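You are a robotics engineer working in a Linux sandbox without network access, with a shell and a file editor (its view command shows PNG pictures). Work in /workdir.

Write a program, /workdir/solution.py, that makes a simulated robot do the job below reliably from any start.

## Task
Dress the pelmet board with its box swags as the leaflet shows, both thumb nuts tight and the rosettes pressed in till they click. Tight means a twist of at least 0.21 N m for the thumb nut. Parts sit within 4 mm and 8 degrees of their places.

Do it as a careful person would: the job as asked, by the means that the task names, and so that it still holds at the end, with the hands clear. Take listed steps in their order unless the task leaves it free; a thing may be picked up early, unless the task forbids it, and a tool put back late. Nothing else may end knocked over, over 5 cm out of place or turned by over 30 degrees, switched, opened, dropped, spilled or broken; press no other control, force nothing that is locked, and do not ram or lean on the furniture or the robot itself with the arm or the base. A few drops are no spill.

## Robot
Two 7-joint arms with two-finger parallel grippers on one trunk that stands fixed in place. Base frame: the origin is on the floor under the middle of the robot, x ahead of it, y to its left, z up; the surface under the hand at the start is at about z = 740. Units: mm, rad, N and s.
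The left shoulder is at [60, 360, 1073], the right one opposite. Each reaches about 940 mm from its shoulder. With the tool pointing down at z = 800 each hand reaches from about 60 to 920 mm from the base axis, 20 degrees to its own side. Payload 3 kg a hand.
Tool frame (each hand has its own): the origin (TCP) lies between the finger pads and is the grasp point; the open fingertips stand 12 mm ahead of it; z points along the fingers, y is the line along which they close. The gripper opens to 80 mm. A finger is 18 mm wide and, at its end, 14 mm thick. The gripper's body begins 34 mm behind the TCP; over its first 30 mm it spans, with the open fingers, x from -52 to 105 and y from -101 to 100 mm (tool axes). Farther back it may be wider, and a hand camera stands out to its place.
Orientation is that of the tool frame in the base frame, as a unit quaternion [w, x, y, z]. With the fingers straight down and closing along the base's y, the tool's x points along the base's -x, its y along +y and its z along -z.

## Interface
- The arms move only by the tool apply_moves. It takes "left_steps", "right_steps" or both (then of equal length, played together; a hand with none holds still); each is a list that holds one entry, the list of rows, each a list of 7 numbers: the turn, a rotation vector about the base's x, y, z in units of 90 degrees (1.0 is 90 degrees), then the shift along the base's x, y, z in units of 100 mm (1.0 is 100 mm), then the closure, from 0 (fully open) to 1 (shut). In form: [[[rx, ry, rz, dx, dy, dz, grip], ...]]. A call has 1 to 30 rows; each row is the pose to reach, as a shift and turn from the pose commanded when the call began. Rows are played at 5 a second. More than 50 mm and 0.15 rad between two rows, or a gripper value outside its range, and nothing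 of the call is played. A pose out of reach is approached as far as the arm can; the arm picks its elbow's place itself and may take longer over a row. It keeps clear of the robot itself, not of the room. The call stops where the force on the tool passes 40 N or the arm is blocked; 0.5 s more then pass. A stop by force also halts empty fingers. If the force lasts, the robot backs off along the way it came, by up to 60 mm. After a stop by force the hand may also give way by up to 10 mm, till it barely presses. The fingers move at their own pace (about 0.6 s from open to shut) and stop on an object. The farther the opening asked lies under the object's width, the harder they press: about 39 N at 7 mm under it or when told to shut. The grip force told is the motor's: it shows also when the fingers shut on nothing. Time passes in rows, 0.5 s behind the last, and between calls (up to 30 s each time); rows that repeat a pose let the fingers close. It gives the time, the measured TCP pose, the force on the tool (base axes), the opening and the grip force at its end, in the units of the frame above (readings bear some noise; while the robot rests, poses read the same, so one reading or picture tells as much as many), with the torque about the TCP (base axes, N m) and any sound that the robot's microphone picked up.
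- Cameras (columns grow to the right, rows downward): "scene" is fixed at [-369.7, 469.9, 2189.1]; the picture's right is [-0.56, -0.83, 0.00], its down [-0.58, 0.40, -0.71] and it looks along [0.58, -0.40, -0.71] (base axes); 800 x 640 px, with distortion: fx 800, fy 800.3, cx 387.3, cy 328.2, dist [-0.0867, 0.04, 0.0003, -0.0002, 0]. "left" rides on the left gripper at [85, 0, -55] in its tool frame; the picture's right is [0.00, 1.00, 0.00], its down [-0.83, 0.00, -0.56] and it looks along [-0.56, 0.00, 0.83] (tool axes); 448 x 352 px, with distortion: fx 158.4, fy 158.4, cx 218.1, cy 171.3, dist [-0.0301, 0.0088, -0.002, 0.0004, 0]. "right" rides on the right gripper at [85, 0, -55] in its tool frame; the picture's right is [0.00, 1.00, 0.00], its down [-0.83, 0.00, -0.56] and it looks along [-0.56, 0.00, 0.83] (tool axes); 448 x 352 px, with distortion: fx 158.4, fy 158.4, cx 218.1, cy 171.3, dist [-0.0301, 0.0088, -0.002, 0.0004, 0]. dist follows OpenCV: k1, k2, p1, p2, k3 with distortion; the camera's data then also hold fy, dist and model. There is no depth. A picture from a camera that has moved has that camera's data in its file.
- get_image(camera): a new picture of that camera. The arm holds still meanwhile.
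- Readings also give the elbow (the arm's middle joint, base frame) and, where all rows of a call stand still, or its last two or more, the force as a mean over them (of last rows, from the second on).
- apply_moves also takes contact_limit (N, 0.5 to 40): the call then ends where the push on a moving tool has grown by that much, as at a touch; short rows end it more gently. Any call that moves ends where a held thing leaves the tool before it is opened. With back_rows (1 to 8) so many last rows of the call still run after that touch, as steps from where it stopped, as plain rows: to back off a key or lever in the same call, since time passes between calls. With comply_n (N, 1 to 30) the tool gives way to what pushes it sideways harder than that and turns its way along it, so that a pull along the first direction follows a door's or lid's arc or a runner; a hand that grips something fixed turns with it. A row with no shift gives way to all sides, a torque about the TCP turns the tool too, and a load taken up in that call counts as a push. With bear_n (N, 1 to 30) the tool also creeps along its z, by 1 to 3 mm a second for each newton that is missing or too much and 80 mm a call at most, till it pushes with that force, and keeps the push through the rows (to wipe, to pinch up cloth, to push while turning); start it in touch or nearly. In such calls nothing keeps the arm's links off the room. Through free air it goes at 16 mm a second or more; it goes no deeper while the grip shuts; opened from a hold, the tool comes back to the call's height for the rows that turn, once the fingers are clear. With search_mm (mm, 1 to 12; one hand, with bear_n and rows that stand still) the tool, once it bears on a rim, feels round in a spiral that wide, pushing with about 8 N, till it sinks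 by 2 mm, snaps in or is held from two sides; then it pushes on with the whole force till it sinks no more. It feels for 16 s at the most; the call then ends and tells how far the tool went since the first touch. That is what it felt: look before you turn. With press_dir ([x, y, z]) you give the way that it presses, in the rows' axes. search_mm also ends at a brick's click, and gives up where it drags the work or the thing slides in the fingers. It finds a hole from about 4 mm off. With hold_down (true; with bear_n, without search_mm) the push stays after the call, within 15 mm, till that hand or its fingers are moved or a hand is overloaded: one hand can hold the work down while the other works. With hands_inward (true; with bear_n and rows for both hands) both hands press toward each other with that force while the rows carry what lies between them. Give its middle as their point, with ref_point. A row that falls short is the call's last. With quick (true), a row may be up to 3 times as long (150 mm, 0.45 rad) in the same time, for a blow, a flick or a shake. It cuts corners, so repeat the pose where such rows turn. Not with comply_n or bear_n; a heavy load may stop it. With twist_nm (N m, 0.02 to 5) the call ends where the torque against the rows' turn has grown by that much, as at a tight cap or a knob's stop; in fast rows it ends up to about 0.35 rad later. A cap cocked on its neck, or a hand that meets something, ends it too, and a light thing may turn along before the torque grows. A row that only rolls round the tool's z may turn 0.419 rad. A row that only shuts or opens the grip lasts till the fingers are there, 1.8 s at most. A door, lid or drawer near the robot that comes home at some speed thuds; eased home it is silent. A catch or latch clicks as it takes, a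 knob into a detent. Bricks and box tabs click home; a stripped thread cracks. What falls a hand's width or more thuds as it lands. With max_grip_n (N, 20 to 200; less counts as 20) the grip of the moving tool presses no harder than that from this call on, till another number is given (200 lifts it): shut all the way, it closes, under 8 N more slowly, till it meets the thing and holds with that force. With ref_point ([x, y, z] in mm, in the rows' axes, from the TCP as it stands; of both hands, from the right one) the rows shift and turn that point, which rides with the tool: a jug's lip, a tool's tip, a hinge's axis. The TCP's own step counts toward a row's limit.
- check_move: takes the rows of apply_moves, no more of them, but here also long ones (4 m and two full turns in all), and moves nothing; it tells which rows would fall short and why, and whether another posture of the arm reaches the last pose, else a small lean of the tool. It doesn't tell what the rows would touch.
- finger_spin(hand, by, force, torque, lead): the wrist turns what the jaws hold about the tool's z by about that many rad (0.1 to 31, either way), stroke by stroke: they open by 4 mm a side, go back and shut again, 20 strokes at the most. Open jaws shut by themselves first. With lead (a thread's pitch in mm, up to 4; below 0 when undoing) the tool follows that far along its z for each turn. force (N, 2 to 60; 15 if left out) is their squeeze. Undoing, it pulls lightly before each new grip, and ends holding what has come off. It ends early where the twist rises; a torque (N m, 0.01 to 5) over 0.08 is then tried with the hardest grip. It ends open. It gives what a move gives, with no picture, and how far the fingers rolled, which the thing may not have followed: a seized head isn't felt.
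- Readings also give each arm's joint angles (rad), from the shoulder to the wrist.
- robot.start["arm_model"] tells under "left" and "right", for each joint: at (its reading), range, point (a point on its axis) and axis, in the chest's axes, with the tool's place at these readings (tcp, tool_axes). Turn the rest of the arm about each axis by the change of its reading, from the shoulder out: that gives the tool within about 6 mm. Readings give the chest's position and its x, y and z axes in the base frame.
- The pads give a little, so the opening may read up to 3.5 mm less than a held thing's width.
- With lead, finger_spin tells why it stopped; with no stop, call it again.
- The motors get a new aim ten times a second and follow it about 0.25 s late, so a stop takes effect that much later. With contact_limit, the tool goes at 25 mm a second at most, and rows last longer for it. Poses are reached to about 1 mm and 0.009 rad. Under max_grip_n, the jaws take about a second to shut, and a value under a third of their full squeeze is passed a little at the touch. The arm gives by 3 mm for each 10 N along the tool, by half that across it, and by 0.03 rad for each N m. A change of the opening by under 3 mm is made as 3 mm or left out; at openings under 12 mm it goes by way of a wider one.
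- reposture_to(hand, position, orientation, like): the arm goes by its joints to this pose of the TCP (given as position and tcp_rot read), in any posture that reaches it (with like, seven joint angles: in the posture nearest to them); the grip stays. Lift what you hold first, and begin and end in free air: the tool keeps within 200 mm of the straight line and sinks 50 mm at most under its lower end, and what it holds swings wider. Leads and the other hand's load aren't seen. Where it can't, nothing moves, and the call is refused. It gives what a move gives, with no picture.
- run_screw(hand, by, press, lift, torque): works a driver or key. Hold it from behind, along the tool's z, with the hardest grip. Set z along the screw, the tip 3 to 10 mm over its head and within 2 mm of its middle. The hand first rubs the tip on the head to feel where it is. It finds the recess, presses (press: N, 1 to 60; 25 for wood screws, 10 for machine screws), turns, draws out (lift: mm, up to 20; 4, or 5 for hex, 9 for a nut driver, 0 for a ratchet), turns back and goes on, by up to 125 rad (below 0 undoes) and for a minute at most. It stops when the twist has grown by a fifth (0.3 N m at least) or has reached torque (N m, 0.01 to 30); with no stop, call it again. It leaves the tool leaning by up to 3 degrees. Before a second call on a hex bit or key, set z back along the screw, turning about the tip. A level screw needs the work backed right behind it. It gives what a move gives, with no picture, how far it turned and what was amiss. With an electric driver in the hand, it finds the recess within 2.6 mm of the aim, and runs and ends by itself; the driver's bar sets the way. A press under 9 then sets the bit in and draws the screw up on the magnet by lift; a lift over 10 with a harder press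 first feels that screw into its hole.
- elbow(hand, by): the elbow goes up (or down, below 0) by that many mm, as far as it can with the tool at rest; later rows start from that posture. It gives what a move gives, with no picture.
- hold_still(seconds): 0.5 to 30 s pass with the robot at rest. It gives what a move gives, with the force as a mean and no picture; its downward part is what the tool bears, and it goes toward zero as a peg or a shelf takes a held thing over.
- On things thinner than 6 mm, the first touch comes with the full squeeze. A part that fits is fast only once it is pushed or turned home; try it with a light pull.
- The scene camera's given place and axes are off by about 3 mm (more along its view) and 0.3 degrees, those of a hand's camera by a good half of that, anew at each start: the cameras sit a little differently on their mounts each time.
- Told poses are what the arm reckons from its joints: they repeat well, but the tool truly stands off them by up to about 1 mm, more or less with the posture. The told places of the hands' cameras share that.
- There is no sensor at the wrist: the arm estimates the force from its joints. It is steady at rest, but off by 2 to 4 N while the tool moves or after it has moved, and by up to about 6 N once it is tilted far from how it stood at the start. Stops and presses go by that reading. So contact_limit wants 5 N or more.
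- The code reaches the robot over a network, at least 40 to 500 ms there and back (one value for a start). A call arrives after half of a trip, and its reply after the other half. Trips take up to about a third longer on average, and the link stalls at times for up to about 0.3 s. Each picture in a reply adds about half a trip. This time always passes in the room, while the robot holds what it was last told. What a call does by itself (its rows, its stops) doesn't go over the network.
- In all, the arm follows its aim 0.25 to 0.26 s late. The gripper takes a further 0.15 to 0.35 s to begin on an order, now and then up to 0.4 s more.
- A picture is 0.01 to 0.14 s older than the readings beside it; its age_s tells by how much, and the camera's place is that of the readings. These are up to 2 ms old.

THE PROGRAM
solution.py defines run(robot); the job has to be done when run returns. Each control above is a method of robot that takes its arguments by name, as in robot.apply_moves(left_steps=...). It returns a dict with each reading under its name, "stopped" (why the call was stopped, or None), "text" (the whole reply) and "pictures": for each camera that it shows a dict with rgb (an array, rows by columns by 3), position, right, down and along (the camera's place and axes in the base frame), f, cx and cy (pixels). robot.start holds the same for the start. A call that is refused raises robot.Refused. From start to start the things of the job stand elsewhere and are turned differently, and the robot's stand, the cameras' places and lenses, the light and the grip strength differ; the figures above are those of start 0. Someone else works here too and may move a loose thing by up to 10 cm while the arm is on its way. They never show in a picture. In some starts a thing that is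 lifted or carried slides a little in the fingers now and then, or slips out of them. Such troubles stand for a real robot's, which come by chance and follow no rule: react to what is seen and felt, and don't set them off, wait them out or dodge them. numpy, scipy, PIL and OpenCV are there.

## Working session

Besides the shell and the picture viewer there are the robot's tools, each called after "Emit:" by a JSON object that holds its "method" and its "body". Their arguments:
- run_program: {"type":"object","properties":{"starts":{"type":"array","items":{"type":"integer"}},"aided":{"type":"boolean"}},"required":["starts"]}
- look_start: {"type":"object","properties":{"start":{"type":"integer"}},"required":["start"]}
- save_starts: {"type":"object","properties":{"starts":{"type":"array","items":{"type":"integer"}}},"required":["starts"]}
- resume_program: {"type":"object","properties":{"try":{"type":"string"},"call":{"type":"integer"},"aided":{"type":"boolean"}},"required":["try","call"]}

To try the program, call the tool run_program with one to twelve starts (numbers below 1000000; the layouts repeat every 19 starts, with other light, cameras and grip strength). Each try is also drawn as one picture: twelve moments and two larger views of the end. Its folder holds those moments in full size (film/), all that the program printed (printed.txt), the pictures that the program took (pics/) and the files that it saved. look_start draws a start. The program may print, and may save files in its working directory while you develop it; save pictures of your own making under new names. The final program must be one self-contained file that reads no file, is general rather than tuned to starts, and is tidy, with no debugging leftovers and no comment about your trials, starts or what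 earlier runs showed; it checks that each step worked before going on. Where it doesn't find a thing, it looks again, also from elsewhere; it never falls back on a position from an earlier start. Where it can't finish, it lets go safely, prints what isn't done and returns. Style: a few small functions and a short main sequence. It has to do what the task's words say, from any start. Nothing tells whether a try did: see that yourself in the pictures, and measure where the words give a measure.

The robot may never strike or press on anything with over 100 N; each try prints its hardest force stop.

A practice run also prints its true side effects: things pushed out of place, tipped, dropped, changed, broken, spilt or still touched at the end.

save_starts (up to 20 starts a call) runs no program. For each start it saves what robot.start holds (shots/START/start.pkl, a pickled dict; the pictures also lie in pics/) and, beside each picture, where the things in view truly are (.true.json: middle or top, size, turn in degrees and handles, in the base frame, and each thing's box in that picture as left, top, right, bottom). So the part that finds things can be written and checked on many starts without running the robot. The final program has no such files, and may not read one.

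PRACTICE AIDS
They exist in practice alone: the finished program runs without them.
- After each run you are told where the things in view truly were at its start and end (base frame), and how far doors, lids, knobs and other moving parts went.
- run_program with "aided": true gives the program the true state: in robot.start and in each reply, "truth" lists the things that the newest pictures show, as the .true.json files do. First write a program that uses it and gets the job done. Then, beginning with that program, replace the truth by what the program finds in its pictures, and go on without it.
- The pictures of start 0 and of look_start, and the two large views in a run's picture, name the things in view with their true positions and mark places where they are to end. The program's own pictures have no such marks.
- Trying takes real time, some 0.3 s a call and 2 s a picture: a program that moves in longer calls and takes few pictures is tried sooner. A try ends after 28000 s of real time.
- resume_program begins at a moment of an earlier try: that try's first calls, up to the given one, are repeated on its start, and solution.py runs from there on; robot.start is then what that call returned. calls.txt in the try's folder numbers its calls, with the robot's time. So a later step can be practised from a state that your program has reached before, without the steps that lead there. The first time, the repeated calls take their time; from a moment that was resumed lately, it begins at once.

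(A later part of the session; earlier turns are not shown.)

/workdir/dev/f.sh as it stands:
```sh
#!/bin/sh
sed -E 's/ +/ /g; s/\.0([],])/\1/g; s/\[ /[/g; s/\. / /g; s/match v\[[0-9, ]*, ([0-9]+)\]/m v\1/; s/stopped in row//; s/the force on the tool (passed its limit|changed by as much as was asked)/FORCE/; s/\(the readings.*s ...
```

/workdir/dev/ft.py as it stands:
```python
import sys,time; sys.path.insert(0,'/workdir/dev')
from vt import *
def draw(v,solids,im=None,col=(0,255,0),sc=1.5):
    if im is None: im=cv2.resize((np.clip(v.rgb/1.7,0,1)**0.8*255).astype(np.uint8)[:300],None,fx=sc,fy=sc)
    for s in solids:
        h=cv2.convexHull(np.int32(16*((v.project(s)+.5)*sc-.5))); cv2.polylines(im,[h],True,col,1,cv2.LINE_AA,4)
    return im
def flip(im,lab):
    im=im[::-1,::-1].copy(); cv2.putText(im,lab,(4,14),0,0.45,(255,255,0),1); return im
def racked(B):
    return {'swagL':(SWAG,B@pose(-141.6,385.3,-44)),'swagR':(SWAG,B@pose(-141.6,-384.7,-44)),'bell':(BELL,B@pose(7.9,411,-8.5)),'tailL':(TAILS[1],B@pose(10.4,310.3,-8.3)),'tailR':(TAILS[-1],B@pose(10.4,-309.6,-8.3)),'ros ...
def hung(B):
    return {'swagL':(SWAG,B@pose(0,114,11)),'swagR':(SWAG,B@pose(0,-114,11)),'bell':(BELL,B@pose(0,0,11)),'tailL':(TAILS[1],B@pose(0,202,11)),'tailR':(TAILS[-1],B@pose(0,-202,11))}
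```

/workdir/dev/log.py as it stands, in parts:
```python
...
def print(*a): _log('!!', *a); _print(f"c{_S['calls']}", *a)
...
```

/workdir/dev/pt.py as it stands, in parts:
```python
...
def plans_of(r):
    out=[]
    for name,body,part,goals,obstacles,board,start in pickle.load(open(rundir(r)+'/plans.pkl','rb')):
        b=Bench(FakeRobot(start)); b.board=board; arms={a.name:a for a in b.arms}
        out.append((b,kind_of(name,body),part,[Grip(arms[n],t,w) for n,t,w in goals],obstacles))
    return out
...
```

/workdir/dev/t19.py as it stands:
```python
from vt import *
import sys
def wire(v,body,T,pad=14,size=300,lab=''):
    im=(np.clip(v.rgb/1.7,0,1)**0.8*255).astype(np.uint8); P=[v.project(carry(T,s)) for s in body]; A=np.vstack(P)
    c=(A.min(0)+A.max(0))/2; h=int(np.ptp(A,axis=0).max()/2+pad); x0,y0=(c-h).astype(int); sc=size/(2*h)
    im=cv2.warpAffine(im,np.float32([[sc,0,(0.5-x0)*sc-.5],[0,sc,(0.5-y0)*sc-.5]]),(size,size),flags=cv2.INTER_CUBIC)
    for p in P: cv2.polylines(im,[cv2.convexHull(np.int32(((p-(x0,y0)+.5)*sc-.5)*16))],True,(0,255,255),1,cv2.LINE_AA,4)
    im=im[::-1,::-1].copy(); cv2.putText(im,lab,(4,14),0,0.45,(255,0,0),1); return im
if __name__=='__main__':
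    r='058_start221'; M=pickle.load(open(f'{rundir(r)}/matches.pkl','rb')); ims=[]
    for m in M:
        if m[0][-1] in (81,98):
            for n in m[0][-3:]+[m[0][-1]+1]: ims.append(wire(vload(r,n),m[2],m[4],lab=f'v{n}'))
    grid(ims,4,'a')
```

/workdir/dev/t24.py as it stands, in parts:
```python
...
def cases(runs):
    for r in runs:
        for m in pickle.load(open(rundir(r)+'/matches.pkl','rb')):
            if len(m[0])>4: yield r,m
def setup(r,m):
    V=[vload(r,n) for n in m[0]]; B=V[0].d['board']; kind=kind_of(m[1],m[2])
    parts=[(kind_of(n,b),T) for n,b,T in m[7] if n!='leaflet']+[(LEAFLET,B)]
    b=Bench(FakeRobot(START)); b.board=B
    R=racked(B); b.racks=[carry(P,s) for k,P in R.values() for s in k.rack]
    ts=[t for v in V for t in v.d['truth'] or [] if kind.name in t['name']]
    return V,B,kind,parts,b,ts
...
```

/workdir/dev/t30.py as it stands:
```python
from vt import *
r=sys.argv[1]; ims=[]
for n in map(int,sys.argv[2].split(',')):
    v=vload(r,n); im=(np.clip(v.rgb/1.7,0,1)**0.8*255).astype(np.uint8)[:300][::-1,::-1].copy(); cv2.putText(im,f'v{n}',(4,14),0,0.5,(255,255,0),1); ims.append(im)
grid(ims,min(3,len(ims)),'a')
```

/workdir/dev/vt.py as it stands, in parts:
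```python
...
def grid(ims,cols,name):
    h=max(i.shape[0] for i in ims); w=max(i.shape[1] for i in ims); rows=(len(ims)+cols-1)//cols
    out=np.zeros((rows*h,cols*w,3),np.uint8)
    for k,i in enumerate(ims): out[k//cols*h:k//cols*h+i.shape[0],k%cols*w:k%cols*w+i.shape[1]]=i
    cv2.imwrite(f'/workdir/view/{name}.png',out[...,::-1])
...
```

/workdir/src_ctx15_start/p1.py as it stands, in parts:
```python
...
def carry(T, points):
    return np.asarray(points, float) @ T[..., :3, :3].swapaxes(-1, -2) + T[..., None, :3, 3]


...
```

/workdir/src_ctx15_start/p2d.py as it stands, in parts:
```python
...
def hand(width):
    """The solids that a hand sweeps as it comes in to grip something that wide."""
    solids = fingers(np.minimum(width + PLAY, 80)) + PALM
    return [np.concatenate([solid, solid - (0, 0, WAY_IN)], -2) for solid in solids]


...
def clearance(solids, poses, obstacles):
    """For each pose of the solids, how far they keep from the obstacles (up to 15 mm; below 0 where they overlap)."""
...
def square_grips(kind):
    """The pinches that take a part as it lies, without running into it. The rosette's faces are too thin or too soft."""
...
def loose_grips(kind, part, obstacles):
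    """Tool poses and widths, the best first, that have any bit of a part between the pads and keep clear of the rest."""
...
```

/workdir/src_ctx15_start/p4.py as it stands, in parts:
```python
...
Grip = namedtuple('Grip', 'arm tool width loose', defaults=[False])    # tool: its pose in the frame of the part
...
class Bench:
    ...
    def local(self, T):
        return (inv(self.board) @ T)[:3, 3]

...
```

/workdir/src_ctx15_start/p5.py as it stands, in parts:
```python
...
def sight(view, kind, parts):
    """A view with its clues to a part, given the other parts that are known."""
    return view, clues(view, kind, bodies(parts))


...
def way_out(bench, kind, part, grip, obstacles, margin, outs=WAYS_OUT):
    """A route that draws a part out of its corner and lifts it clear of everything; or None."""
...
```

```bash
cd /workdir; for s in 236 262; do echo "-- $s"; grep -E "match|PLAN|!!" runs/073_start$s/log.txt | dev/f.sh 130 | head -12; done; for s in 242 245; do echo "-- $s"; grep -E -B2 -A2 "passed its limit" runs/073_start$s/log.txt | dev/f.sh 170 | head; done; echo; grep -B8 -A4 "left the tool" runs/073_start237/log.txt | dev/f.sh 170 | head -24
```

```text
-- 236
!! the thumb nut is not where it was; 7 more tries
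!!  4 (left hand): the held thing left the tool; 7 more tries
 c147 m v38 q 0.83 centre [-69 350 -124.] up [-0.3 0.09 0.95] 8s
 c159 m v41 q 0.75 centre [-70 350 -123.] up [-0.29 0.12 0.95] 13s
!! the bell lies out of reach; 6 more tries
 c188 m v51 q 0.82 centre [-70 349 -124.] up [-0.3 0.08 0.95] 8s
 c200 m v54 q 0.76 centre [-70 349 -123.] up [-0.29 0.09 0.95] 14s
!! the bell lies out of reach; 5 more tries
 c229 m v64 q 0.82 centre [-69 350 -124.] up [-0.31 0.08 0.95] 9s
 c241 m v67 q 0.76 centre [-69 350 -123.] up [-0.3 0.11 0.95] 14s
!! the bell lies out of reach; 4 more tries
 c272 m v77 q 0.83 centre [-70 350 -123.] up [-0.31 0.08 0.95] 10s
-- 262
!! the thumb nut is not where it was; 7 more tries
!!  4 (right hand): the held thing left the tool; 7 more tries
 c95 m v24 q 0.82 centre [-155 370 -100.] up [0.05 -0 1 ] 12s
 c106 m v27 q 0.86 centre [-154 374 -100.] up [0.03 0 1 ] 19s
 PLAN [('r', [-6, -24, 5], [0, 0, -1], 34)] down [0.02 -0.02 -1 ] out [-26 -0 30.] 4s
 c113 m v28 RE centre [-152 373 -101.] up [0.04 -0 1 ] moved [2 0 -0 -0 -1 1.]
!!  4 (right hand): the held thing left the tool; 7 more tries
 c194 m v48 q 0.00 centre [25 -64 -111.] up [0.14 -0.69 0.71] 10s
 c205 m v51 q 0.00 centre [30 -89 -109.] up [-0.23 -0.69 0.69] 14s
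!! the bell is not to be found on the bench; 6 more tries
 c229 m v61 q 0.00 centre [2 13 -41.] up [0.67 0.08 -0.74] 10s
 c240 m v64 q 0.00 centre [2 13 -41.] up [0.67 0.08 -0.74] 15s
-- 242
 c224 v45 measure at moved [0.01 0 -0.01 0.04 0.07 0.01] [0.97 0 0.8 0 0 ]
 c225 t401 r sink/apply_ [14.24 -59.63 25.99 -0.88 0.88 90.06] F [0.5, 0.9, 4.1] o 51.7 
 c226 t402 r open/apply_ [13.94 -59.73 26.19 -0.63 1.14 90.06] F [0.2, -0.8, 0.2] o 61.6 row 1 (right hand): FORCE at 40 N  
 c228 v46 check_placed at [27.55 1.36 23.46 0.12 -0.07 -0.13] moved [0.25 1.36 1.16 0.12 -0.07 -0.13] [0.98 0.7 0.7 0 0 ]
== set_nut [-1] call 228
-- 245
 c222 t414 r sink/apply_ [13.61 -60.35 42.72 0.49 -0.24 89.82] F [-0.9, -0.3, 0.3] o 51.6 
 c223 v48 measure at moved [-0.27 -0.01 -0.14 -0.05 -0.1 -0.03] [0.93 0 0.95 0 0 ]
 c224 t418 r sink/apply_ [13.81 -60.25 25.62 0.62 0.02 89.9 ] F [0.2, 0.4, -0.9] o 51.8 row 20 (right hand): FORCE at 40 N  
 c225 t420 r open/apply_ [13.91 -60.25 25.72 0.62 0.02 89.9 ] F [0.1, 0.8, 0.5] o 60.8 
 c227 v49 check_placed at [27.45 1.05 23.05 0.1 -0.1 0.07] moved [0.15 1.05 0.75 0.1 -0.1 0.07] [0.81 0.5 0.65 0 0 ]

 c222 t421 r open/apply_ [14.43 -58.93 26.59 0.25 -0.38 90.15] F [1.1, -1, 0.5] o 61.6 
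 c224 v44 check_placed at [26.82 0.98 23.23 0.21 -0 -0.05] moved [-0.48 0.98 0.93 0.21 -0 -0.05] [0.87 0.65 0.6 0 0 ]
== set_nut [-1] call 224
 c225 t424 r open/apply_ [13.73 -58.82 68.79 0.25 -0.38 90.15] F [1, -0.7, -0.4] o 79.7 
 c229 v45 search [-197.3 -121.8 -0 ] [1 1.] | [-196.3 129.2 0 ] [1 1.] | [-81.9 136.2 -0 ] [0.1 0.4]
 c232 v46 home_in at [-195.83 -120.98 -170.86 -0 0 -0.11] moved [1.43 0.85 0.07 -0 0 -0.11] [1 1.]
 c233 t444 r open/apply_ [-197.39 -122.19 -123.51 0.11 0.23 0.33] F [2, -0.7, -0.3] o 46.6 
 c235 t449 r open/apply_ [-195.68 -120.79 -168.41 -0.12 -0.34 -0.36] F [0.6, -1.7, -0.1] o 28.8 
 c238 t454 r move/apply_ [-150.37 -60.49 -40.51 0.11 -0.11 0.33] F [1, -1.8, -0.9] o 0.0 row 4 (right hand): the held thing left the tool 
!!  4 (right hand): the held thing left the tool; 7 more tries
 c239 t456 r open/apply_ [-150.17 -60.29 -40.61 0.11 -0.11 0.33] F [1.2, -1.6, -1] o 37.9 thud, thud 
 c240 t457 r open/apply_ [-150.17 -60.29 -40.61 0.11 -0.11 0.33] F [1.1, -1.6, -0.9] o 79.4 
 c244 v47 search [-196.2 129.4 -0 ] [1 1.] | [-80.2 -154.6 -0 ] [0.4 0.1] | [-80 153.8 0 ] [0.3 0.1]
 c247 v48 search [-196 128.7 -0 ] [1 1.] | [-77.2 159.4 -0 ] [0.2 0.4] | [-137.6 348.7 -0 ] [0.4 0 ]
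```

View /workdir/runs/073_start236/film.png

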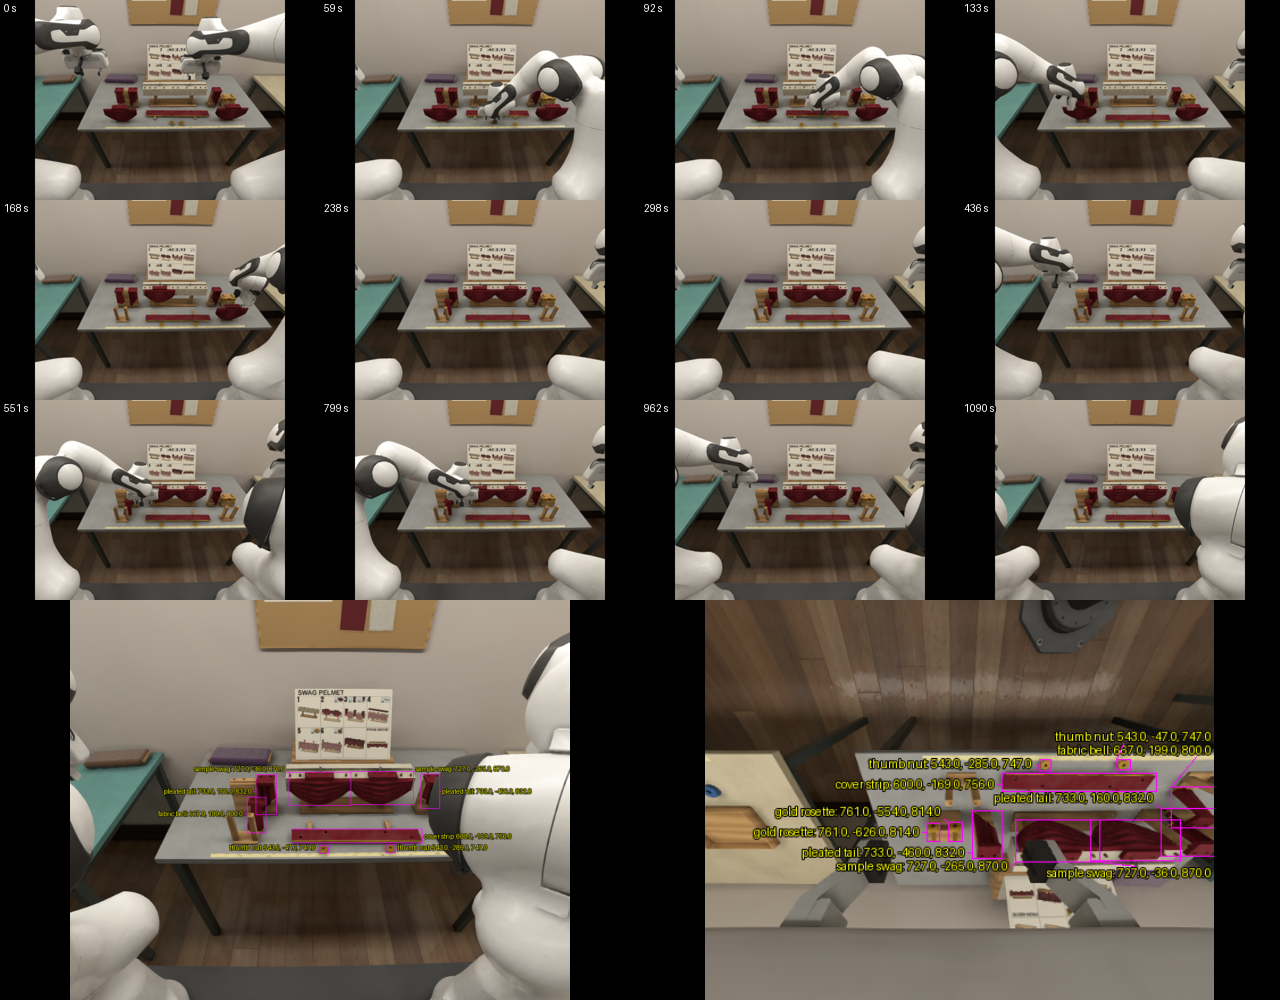

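```bash
cd /workdir/dev; cat t29.py; cat pt.py | head -50; python3 t29.py 073_start236:41
```

```text
from t19 import *
def rech(r,lasts,size=300):
    M=pickle.load(open(f'{rundir(r)}/matches.pkl','rb')); ims=[]
    for m in M:
        if m[0][-1] in lasts:
            for n in m[0][-3:]: ims.append(wire(vload(r,n),m[2],m[4],lab=f'{r[9:]} v{n}',size=size,pad=25))
    return ims
if __name__=='__main__':
    ims=[]
    for a in sys.argv[1:]:
        r,l=a.split(':'); ims+=rech(r,[int(x) for x in l.split(',')])
    grid(ims,6,'a')
import sys,time,os; sys.path.insert(0,'/workdir/dev')
from ft import *
exec(''.join(open(f'/workdir/src/{n}.py').read() for n in ('p3','p4','p5','p6')))
class FakeRobot:
    def __init__(s,start): s.start=start
def kind_of(name,body):
    for k in (SWAG,BELL,TAILS[1],TAILS[-1],STRIP,NUT,ROSETTE):
        if k.name==name and k.body[0].shape==body[0].shape and np.allclose(k.body[0],body[0],atol=8): return k
def plans_of(r):
    out=[]
    for name,body,part,goals,obstacles,board,start in pickle.load(open(rundir(r)+'/plans.pkl','rb')):
        b=Bench(FakeRobot(start)); b.board=board; arms={a.name:a for a in b.arms}
        out.append((b,kind_of(name,body),part,[Grip(arms[n],t,w) for n,t,w in goals],obstacles))
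    return out
def wire(solids,board,cols,name='a',span=(-260,120,-250,250),sc=1.6):
    ims=[]
    x0,x1,y0,y1=span
    for proj,size in ((lambda p:np.c_[y1-p[:,1],x1-p[:,0]],(y1-y0,x1-x0)),(lambda p:np.c_[p[:,0]-x0,180-p[:,2]],(x1-x0,380))):
        im=np.full((int(size[1]*sc),int(size[0]*sc),3),255,np.uint8)
        for ss,c in zip(solids,cols):
            for s in ss:
                h=cv2.convexHull(np.int32(16*sc*proj(carry(inv(board),s)))); cv2.polylines(im,[h],True,c,1,cv2.LINE_AA,4)
        ims.append(im)
    return ims
```

View /workdir/view/a.png

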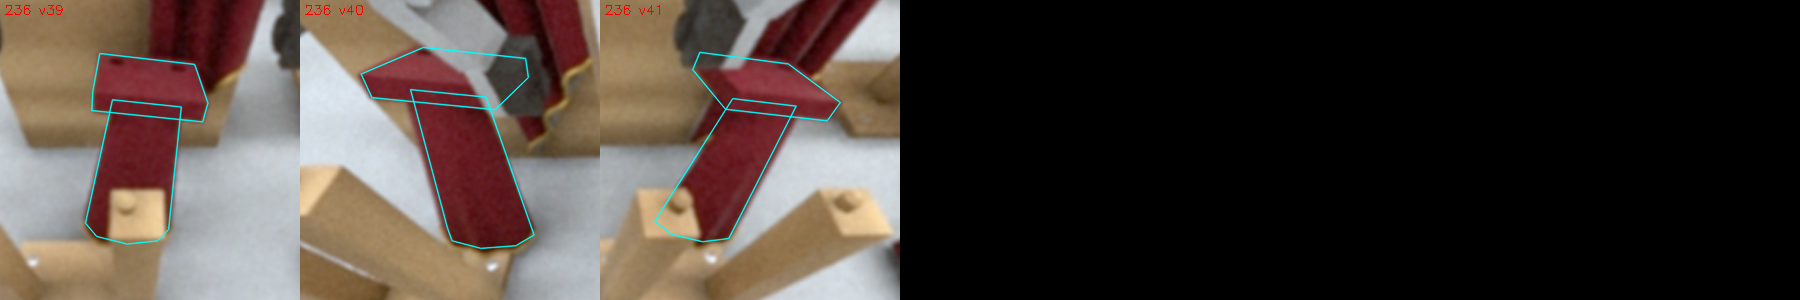

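```bash
cd /workdir/dev; cat > t37.py <<'E'
from pt import *
r,i=sys.argv[1],int(sys.argv[2])
b,kind,part,goals,obs=plans_of(r)[i]
L=inv(b.board)@part; print(six(L))
print('part vs obstacles',[(k,round(float(c),1)) for k,o in enumerate(obs) if (c:=clearance(kind.body,part[None],[o])[0])<12])
for k,o in enumerate(obs):
    p=carry(inv(b.board),o)
    if abs(p.mean(0)[1]-L[1,3])<130: print(k,p.min(0).round(),p.max(0).round())
tools,widths,firm=square_grips(kind)
free=clearance(hand(widths),part@tools,obs); up=-(part@tools)[:,2,2]
for k in np.argsort(-free)[:14]:
    g=Grip(b.arms[1],tools[k],widths[k])
    print(k,tools[k][:3,3].round(),'z',(L@tools[k])[:3,2].round(2),'y',(L@tools[k])[:3,1].round(1),widths[k],firm[k],round(free[k],1),[way_out(b,kind,part,g._replace(arm=a),obs,1) is not None for a in b.arms])
for g in goals: print('goal',g.arm.name,clearance(hand(g.width),(part@g.tool)[None],obs))
lg=loose_grips(kind,part,obs); print(len(lg))
E
python3 t37.py 073_start236 0
```

```text
[-40.   343.52 -74.76   7.04  17.01  -0.61]
part vs obstacles [(0, 7.9), (11, 5.0), (34, 2.9)]
9 [-154.  343. -186.] [-131.  365.  -45.]
10 [-154.  407. -186.] [-132.  429.  -45.]
11 [-154.  341. -186.] [-107.  431. -177.]
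15 [ -17.  380. -185.] [ 19. 444.  -8.]
16 [ -17.  380. -185.] [  40.  444. -168.]
17 [ -16.  279. -185.] [ 19. 343.  -8.]
18 [ -16.  279. -185.] [  40.  343. -168.]
34 [ -26.  280. -176.] [-16. 343. -19.]
35 [-31. 279. -19.] [ 19. 343.  -8.]
500 [-19.   0.   1.] z [ 0.47  0.09 -0.88] y [-0.  -1.  -0.1] 58.0 False -0.7 [False, False]
412 [-34.   0.   2.] z [ 0.23  0.11 -0.97] y [0.  1.  0.1] 58.0 False -3.4 [False, False]
557 [-3.  0.  1.] z [ 0.47  0.09 -0.88] y [-0.  -1.  -0.1] 58.0 False -5.4 [False, False]
435 [-34.   0.   2.] z [ 0.23  0.11 -0.97] y [-0.  -1.  -0.1] 58.0 False -6.8 [False, False]
411 [-29.   0.  -6.] z [ 0.23  0.11 -0.97] y [0.  1.  0.1] 58.0 True -7.1 [False, False]
408 [-37.   0.  -1.] z [ 0.68  0.07 -0.73] y [0.  1.  0.1] 58.0 False -7.2 [False, False]
410 [-35.   0.   1.] z [ 0.47  0.09 -0.88] y [0.  1.  0.1] 58.0 False -7.8 [False, False]
499 [-13.   0.  -6.] z [ 0.47  0.09 -0.88] y [-0.  -1.  -0.1] 58.0 True -8.6 [False, False]
437 [-35.   0.   1.] z [ 0.47  0.09 -0.88] y [-0.  -1.  -0.1] 58.0 False -9.0 [False, False]
496 [-15.   0.   3.] z [-0.03  0.12 -0.99] y [-0.  -1.  -0.1] 58.0 False -9.9 [False, False]
460 [-13.   0.   3.] z [-0.29  0.12 -0.95] y [0.  1.  0.1] 58.0 False -10.1 [False, False]
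459 [-13.   0.  -6.] z [-0.29  0.12 -0.95] y [0.  1.  0.1] 58.0 True -10.1 [False, False]
494 [-13.   0.   3.] z [-0.29  0.12 -0.95] y [-0.  -1.  -0.1] 58.0 False -10.1 [False, False]
493 [-13.   0.  -6.] z [-0.29  0.12 -0.95] y [-0.  -1.  -0.1] 58.0 True -10.1 [False, False]
goal right [-18.38]
goal right [-12.25]
goal left [-12.25]
40
```

```bash
cd /workdir/dev; python3 t30.py 073_start262 45,46,47,48,49,50; grep -B6 -A3 "left the tool" ../runs/073_start262/log.txt | ./f.sh 170 | tail -22;  grep -B5 -A2 "left the tool" ../runs/073_start236/log.txt | ./f.sh 170
```

```text
 q c64 travel [-1.27 -0.49 1.22 1.98 0.48 1.25 -0.18] [-117.89 375.82 237.67]
 q c65 travel [-0.74 -0.19 0.87 2.14 0.16 1.13 -0.73] [-147.58 360.02 169.96]
 c68 v18 home_in at [-140.28 386.14 -44.26 0 -0 -0.1 ] moved [0.82 2.06 0.24 0 -0 -0.04] [0.95 1 1 ]
 c69 t156 r open/apply_ [-146.88 360.41 5.86 0.17 0.3 89.68] F [-1, 1, 0.8] o 52.1 
 c71 t161 r open/apply_ [-146.38 361.64 -39.14 -0.21 -0.13 90.19] F [-1.7, 1.5, 0.8] o 33.4 
 c74 t166 r move/apply_ [-152.86 256.54 -14.5 0.18 -0.38 90.41] F [-0.3, 2.6, -1.3] o 0.0 row 4 (right hand): the held thing left the tool 
!!  4 (right hand): the held thing left the tool; 7 more tries
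 c75 t167 r open/apply_ [-152.86 256.4 -14.5 0.13 -0.26 90.41] F [-0.5, 2.3, -1.1] o 42.9 
 c76 t169 r open/apply_ [-152.86 256.4 -14.5 0.13 -0.26 90.41] F [-0.5, 2.4, -1.1] o 80.2 
 c79 v19 search [-146.7 371.4 0 ] [0.7 0.8 0.8] | [-145.6 306.3 2.1] [0.4 1 0 ] | [-146.2 397.2 -2.4] [0.4 0.4 0 ]
--
== hang ['bell', 0] call 151
 c152 t381 r open/apply_ [-5.94 -138.88 61.44 0.38 0.12 90.19] F [-0.3, 1.9, -1.6] o 79.4 
 c155 v37 search [9.1 409.4 0.4] [0.8 1 1 ] | [9 309.1 0.1] [0.4 1 1 ] | [-120.3 275.8 0.2] [0.5 0 0 ]
 c158 v38 home_in at [10.21 410.83 -8.3 0 -0 0.05] moved [1.15 1.4 0.11 0 -0 -0.35] [1 1 1.]
 c159 t396 r open/apply_ [-3.91 409.92 41.59 0.18 -0.38 90.56] F [-0.1, 0.6, -0.2] o 66.5 
 c161 t402 r open/apply_ [-2.78 410.52 -3.6 0.17 0.3 90.04] F [-1, 1.9, -0.8] o 47.1 
 c163 t405 r move/apply_ [-82.9 409.7 22.69 -0.65 -0.72 89.94] F [-0.4, 1.6, -0.1] o 37.2 row 4 (right hand): the held thing left the tool 
!!  4 (right hand): the held thing left the tool; 7 more tries
 c166 t413 r sink/apply_ [-2.29 410.87 -6.3 -0.21 -0.13 90.04] F [-0.5, 1.6, 1] o 0.0 row 22 (right hand): touch 
 c167 t415 r open/apply_ [-2.43 411.01 -6.3 -0.21 -0.13 90.04] F [-0.4, 1.7, 1] o 57.4 
 c169 t418 r open/apply_ [-3.28 410.85 23.5 -0.21 -0.13 90.04] F [-0.8, 0.7, -1.3] o 80.2 
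 c102 t199 l open/apply_ [-339.11 710.45 258.45 0.22 -0.11 0.47] F [-1.3, -0.8, 1.3] o 79.6 
 c104 v27 search [7.6 411.9 0.2] [0.8 1 1 ] | [7.7 311.9 -0.6] [0.5 1 1 ] | [-117.7 263.2 -0.1] [0.5 0 0 ]
 c108 v28 home_in at [8.26 412.51 -8.41 -0 -0 0.27] moved [0.65 0.64 0.04 -0 -0 0.04] [0.86 1 1 ]
 c109 t214 l open/apply_ [-2.13 411.58 42.61 38.79 0.21 -175.28] F [-0.9, -2.8, 0.7] o 75.7 
 c111 t219 l open/apply_ [-0.53 412.58 -2.99 38.89 0.03 -175.73] F [-1.2, -1.5, 1.1] o 57.3 
 c114 t223 l move/apply_ [-80.07 296.8 23.53 39.41 -0.15 -175.62] F [-0.2, -1.7, -1.2] o 0.0 row 4 (left hand): the held thing left the tool 
!!  4 (left hand): the held thing left the tool; 7 more tries
 c115 t225 l open/apply_ [-80.07 297.2 23.73 39.62 -0.15 -175.57] F [-0.3, -1.7, -1.2] o 66.7 
 c116 t226 l open/apply_ [-80.07 297.2 23.63 39.62 -0.15 -175.57] F [-0.2, -1.6, -1.2] o 79.8 
```

View /workdir/view/a.png

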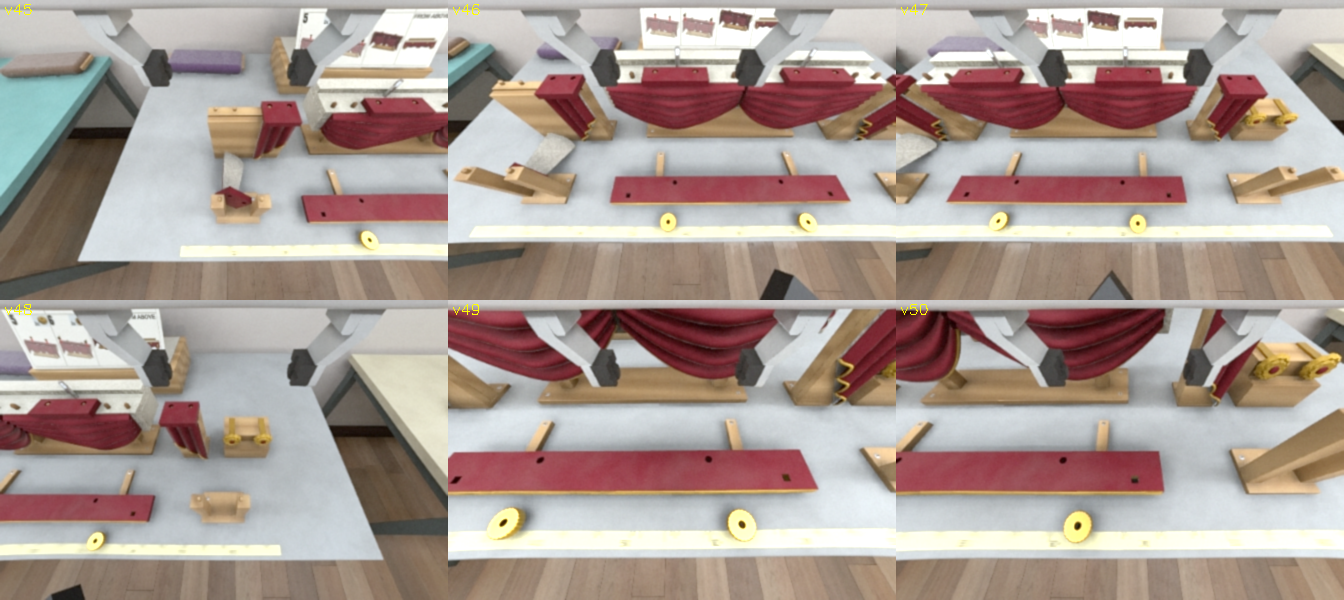

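```bash
cd /workdir/dev; cat t31.py; cat t25.py; cat t25.sh; python3 t31.py 073_start262 48
```

```text
from t24 import *
r=sys.argv[1]; m=[m for _,m in cases([r]) if m[0][-1]==int(sys.argv[2])][0]
V,B,kind,parts,b,ts=setup(r,m); S=[sight(v,kind,parts) for v in V]; ims=[]
for v,c in [S[0]]+S[4:]:
    px=v.project(carry(m[4],np.vstack(kind.body))); c0=((px.min(0)+px.max(0))/2).astype(int); h=int(np.ptp(px,axis=0).max()/2+12)
    def crop(im): return cv2.resize(cv2.getRectSubPix(im,(2*h,2*h),tuple(map(float,c0))),(220,220),interpolation=cv2.INTER_NEAREST)[::-1,::-1].copy()
    ims+=[crop(np.uint8(v.d['pic']['rgb']))]+[crop(np.uint8(np.dstack([128+127*np.clip(k*g,-1,1)]*3))) for k,g in zip(c,(1,2))]
grid(ims,6,'a')
import os; os.environ['OMP_NUM_THREADS']=os.environ['OPENBLAS_NUM_THREADS']='1'
from t24 import *
cv2.setNumThreads(1)
SET={'064_start9':(45,55),'064_start3':(38,61,83,103,114,136),'064_start1':(45,78),'064_start15':(43,),'064_start2':(45,78),'064_start5':(61,84),'064_start7':(40,),'064_start8':(40,62),
 '063_start0':(25,40),'063_start1':(27,73),'063_start3':(25,),'063_start4':(25,46),'063_start5':(25,),'063_start6':(25,),'062_start213':(9,28,58)}
SET={'066_start1':(40,63,77),'066_start2':(45,56),'066_start3':(43,),'066_start5':(51,),'066_start6':(40,),'066_start15':(40,82),'063_start4':(25,),'064_start9':(45,),'063_start0':(25,),'064_start3':(136,)}
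SET.update({'070_start229':(40,76,86),'070_start231':(48,)})
SET.update({'072_start8':(57,68),'072_start1':(40,58),'072_start4':(73,93),'072_start6':(62,)}); del SET['063_start4'], SET['070_start231']
C=[(r,m) for r,m in cases(SET) if m[0][-1] in SET[r]]
k=int(sys.argv[1])
for r,m in C[k::2]: redo(r,m)
cd /workdir/dev; python3 t25.py 0 > /tmp/o0 2>&1 & python3 t25.py 1 > /tmp/o1 2>&1; wait; cat /tmp/o0 /tmp/o1 | sort > /tmp/$1; cat /tmp/$1 | sed -E 's/ +/ /g; s/\.([] ])/\1/g'Traceback (most recent call last):
  File "/workdir/dev/t31.py", line 2, in <module>
    r=sys.argv[1]; m=[m for _,m in cases([r]) if m[0][-1]==int(sys.argv[2])][0]
                     ~~~~~~~~~~~~~~~~~~~~~~~~~~~~~~~~~~~~~~~~~~~~~~~~~~~~~~~^^^
IndexError: list index out of range
```

View /workdir/view/a.png

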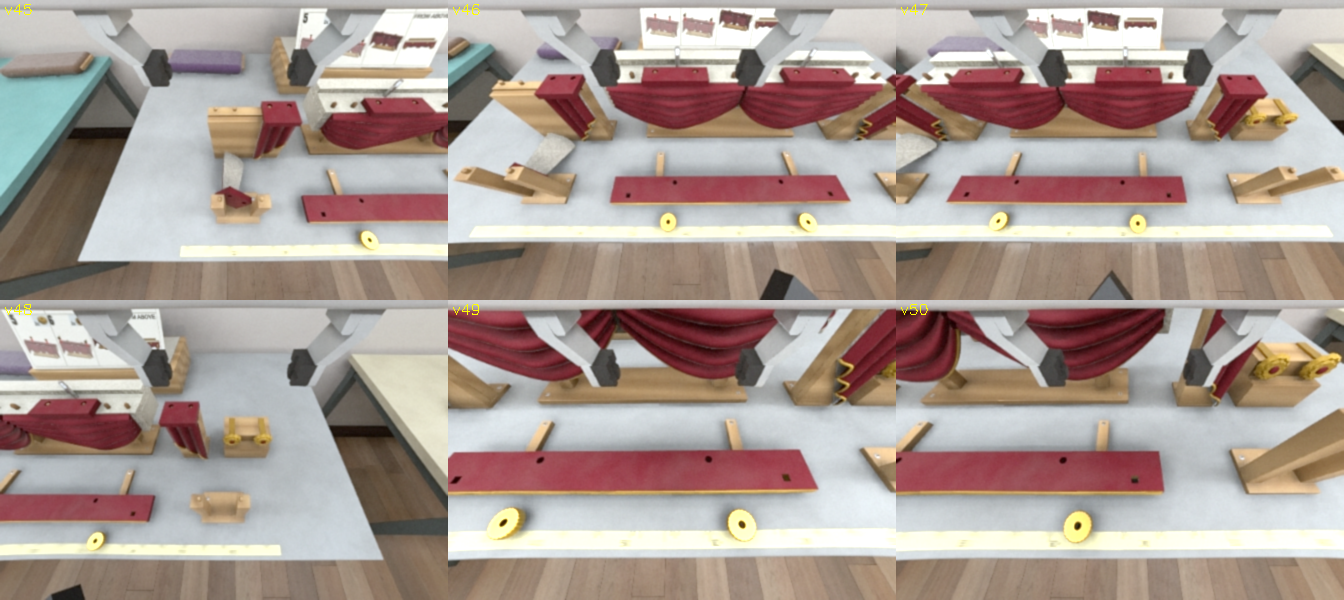

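```bash
cd /workdir/dev; cat t24.py; cat > t38.py <<'E'
from t24 import *
r=sys.argv[1]; m=[m for _,m in cases([r]) if m[0][-1]==int(sys.argv[2])][0]
V,B,kind,parts,b,ts=setup(r,m); S=[sight(v,kind,parts) for v in V]; ims=[]
print([(k.name,b.local(T).round()) for k,T in parts])
for v,c in S[:2]:
    ims+=[np.uint8(v.d['pic']['rgb'])[:300][::-1,::-1]]+[np.uint8(np.dstack([128+127*np.clip(k*g,-1,1)]*3))[:300][::-1,::-1] for k,g in zip(c,(1,2))]
grid(ims,3,'a')
E
python3 t38.py 073_start262 51
```

```text
from pt import *
START=plans_of('047_start1')[0][0].arms[0].robot.start
def cases(runs):
    for r in runs:
        for m in pickle.load(open(rundir(r)+'/matches.pkl','rb')):
            if len(m[0])>4: yield r,m
def setup(r,m):
    V=[vload(r,n) for n in m[0]]; B=V[0].d['board']; kind=kind_of(m[1],m[2])
    parts=[(kind_of(n,b),T) for n,b,T in m[7] if n!='leaflet']+[(LEAFLET,B)]
    b=Bench(FakeRobot(START)); b.board=B
    R=racked(B); b.racks=[carry(P,s) for k,P in R.values() for s in k.rack]
    ts=[t for v in V for t in v.d['truth'] or [] if kind.name in t['name']]
    return V,B,kind,parts,b,ts
def truth_of(ts,parts,kind,B):
    known=[carry(T,middle(k))[0] for k,T in parts if k.name==kind.name]
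    ts=[t for t in ts if all(norm(t['centre']-c)>25 for c in known)]
    if not ts: return None
    t=min(ts,key=lambda t:t['centre'][2]); return carry(inv(B),t['centre'])[0],t['tilt']
def redo(r,m):
    V,B,kind,parts,b,ts=setup(r,m)
    spots = carry(B, box(range(-240, 120, 10), range(-620, 620, 10), np.arange(TABLE_Z, 50, 10)))
    S=[sight(v,kind,parts) for v in V]; t=time.time()
    T0,q0=match(S[:4],kind,guesses(S[:4],kind,spots),b.obstacles(parts))
    T,q=match(S,kind,np.r_[turns(kind,T0),guesses(S,kind,spots)],b.obstacles(parts))
    c=carry(inv(B)@T,middle(kind))[0]; c0=carry(inv(B)@T0,middle(kind))[0]; tr=truth_of(ts,parts,kind,B); tilt=np.degrees(np.arccos(T[2,2]))
    print(r[:3],r[9:],m[0][-1],kind.name[:4],'q %.2f/%.2f'%(q0,q),c.round(0),'t%.0f'%tilt, 'none' if tr is None else 'err %.0f/%.0f dt %.0f'%(norm(c0-tr[0]),norm(c-tr[0]),tilt-tr[1]),flush=True)
    return V,S,T,kind
if __name__=='__main__':
    r='064_start9'; m=next(cases([r]))[1]; V,B,kind,parts,b,ts=setup(r,m); ims=[]
    for v in V[1:3]+V[4:]:
        c=sight(v,kind,parts)[1]; a=raw(r,v.n,1.1); k=np.uint8(np.dstack([128+127*c[0]]*3))[:290][::-1,::-1]
        ims+= [a,cv2.resize(k,None,fx=1.1,fy=1.1)]
    grid(ims[2:],4,'a')
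[('swag', array([ -0., 114.,  11.])), ('swag', array([  -0., -114.,   11.])), ('tail', array([  9., 309.,  -8.])), ('cover strip', array([-127.,    5., -164.])), ('thumb nut', array([-200., -135., -171.])), ('thumb nut', array([-198.,  127., -171.])), ('cover strip', array([-127.,    5., -165.])), ('thumb nut', array([-198.,  127., -171.])), ('thumb nut', array([-200., -134., -171.])), ('tail', array([   7., -311.,   -8.])), ('rosette', array([  45., -405., -102.])), ('rosette', array([  45., -477., -102.])), ('leaflet', array([-0., -0.,  0.]))]
```

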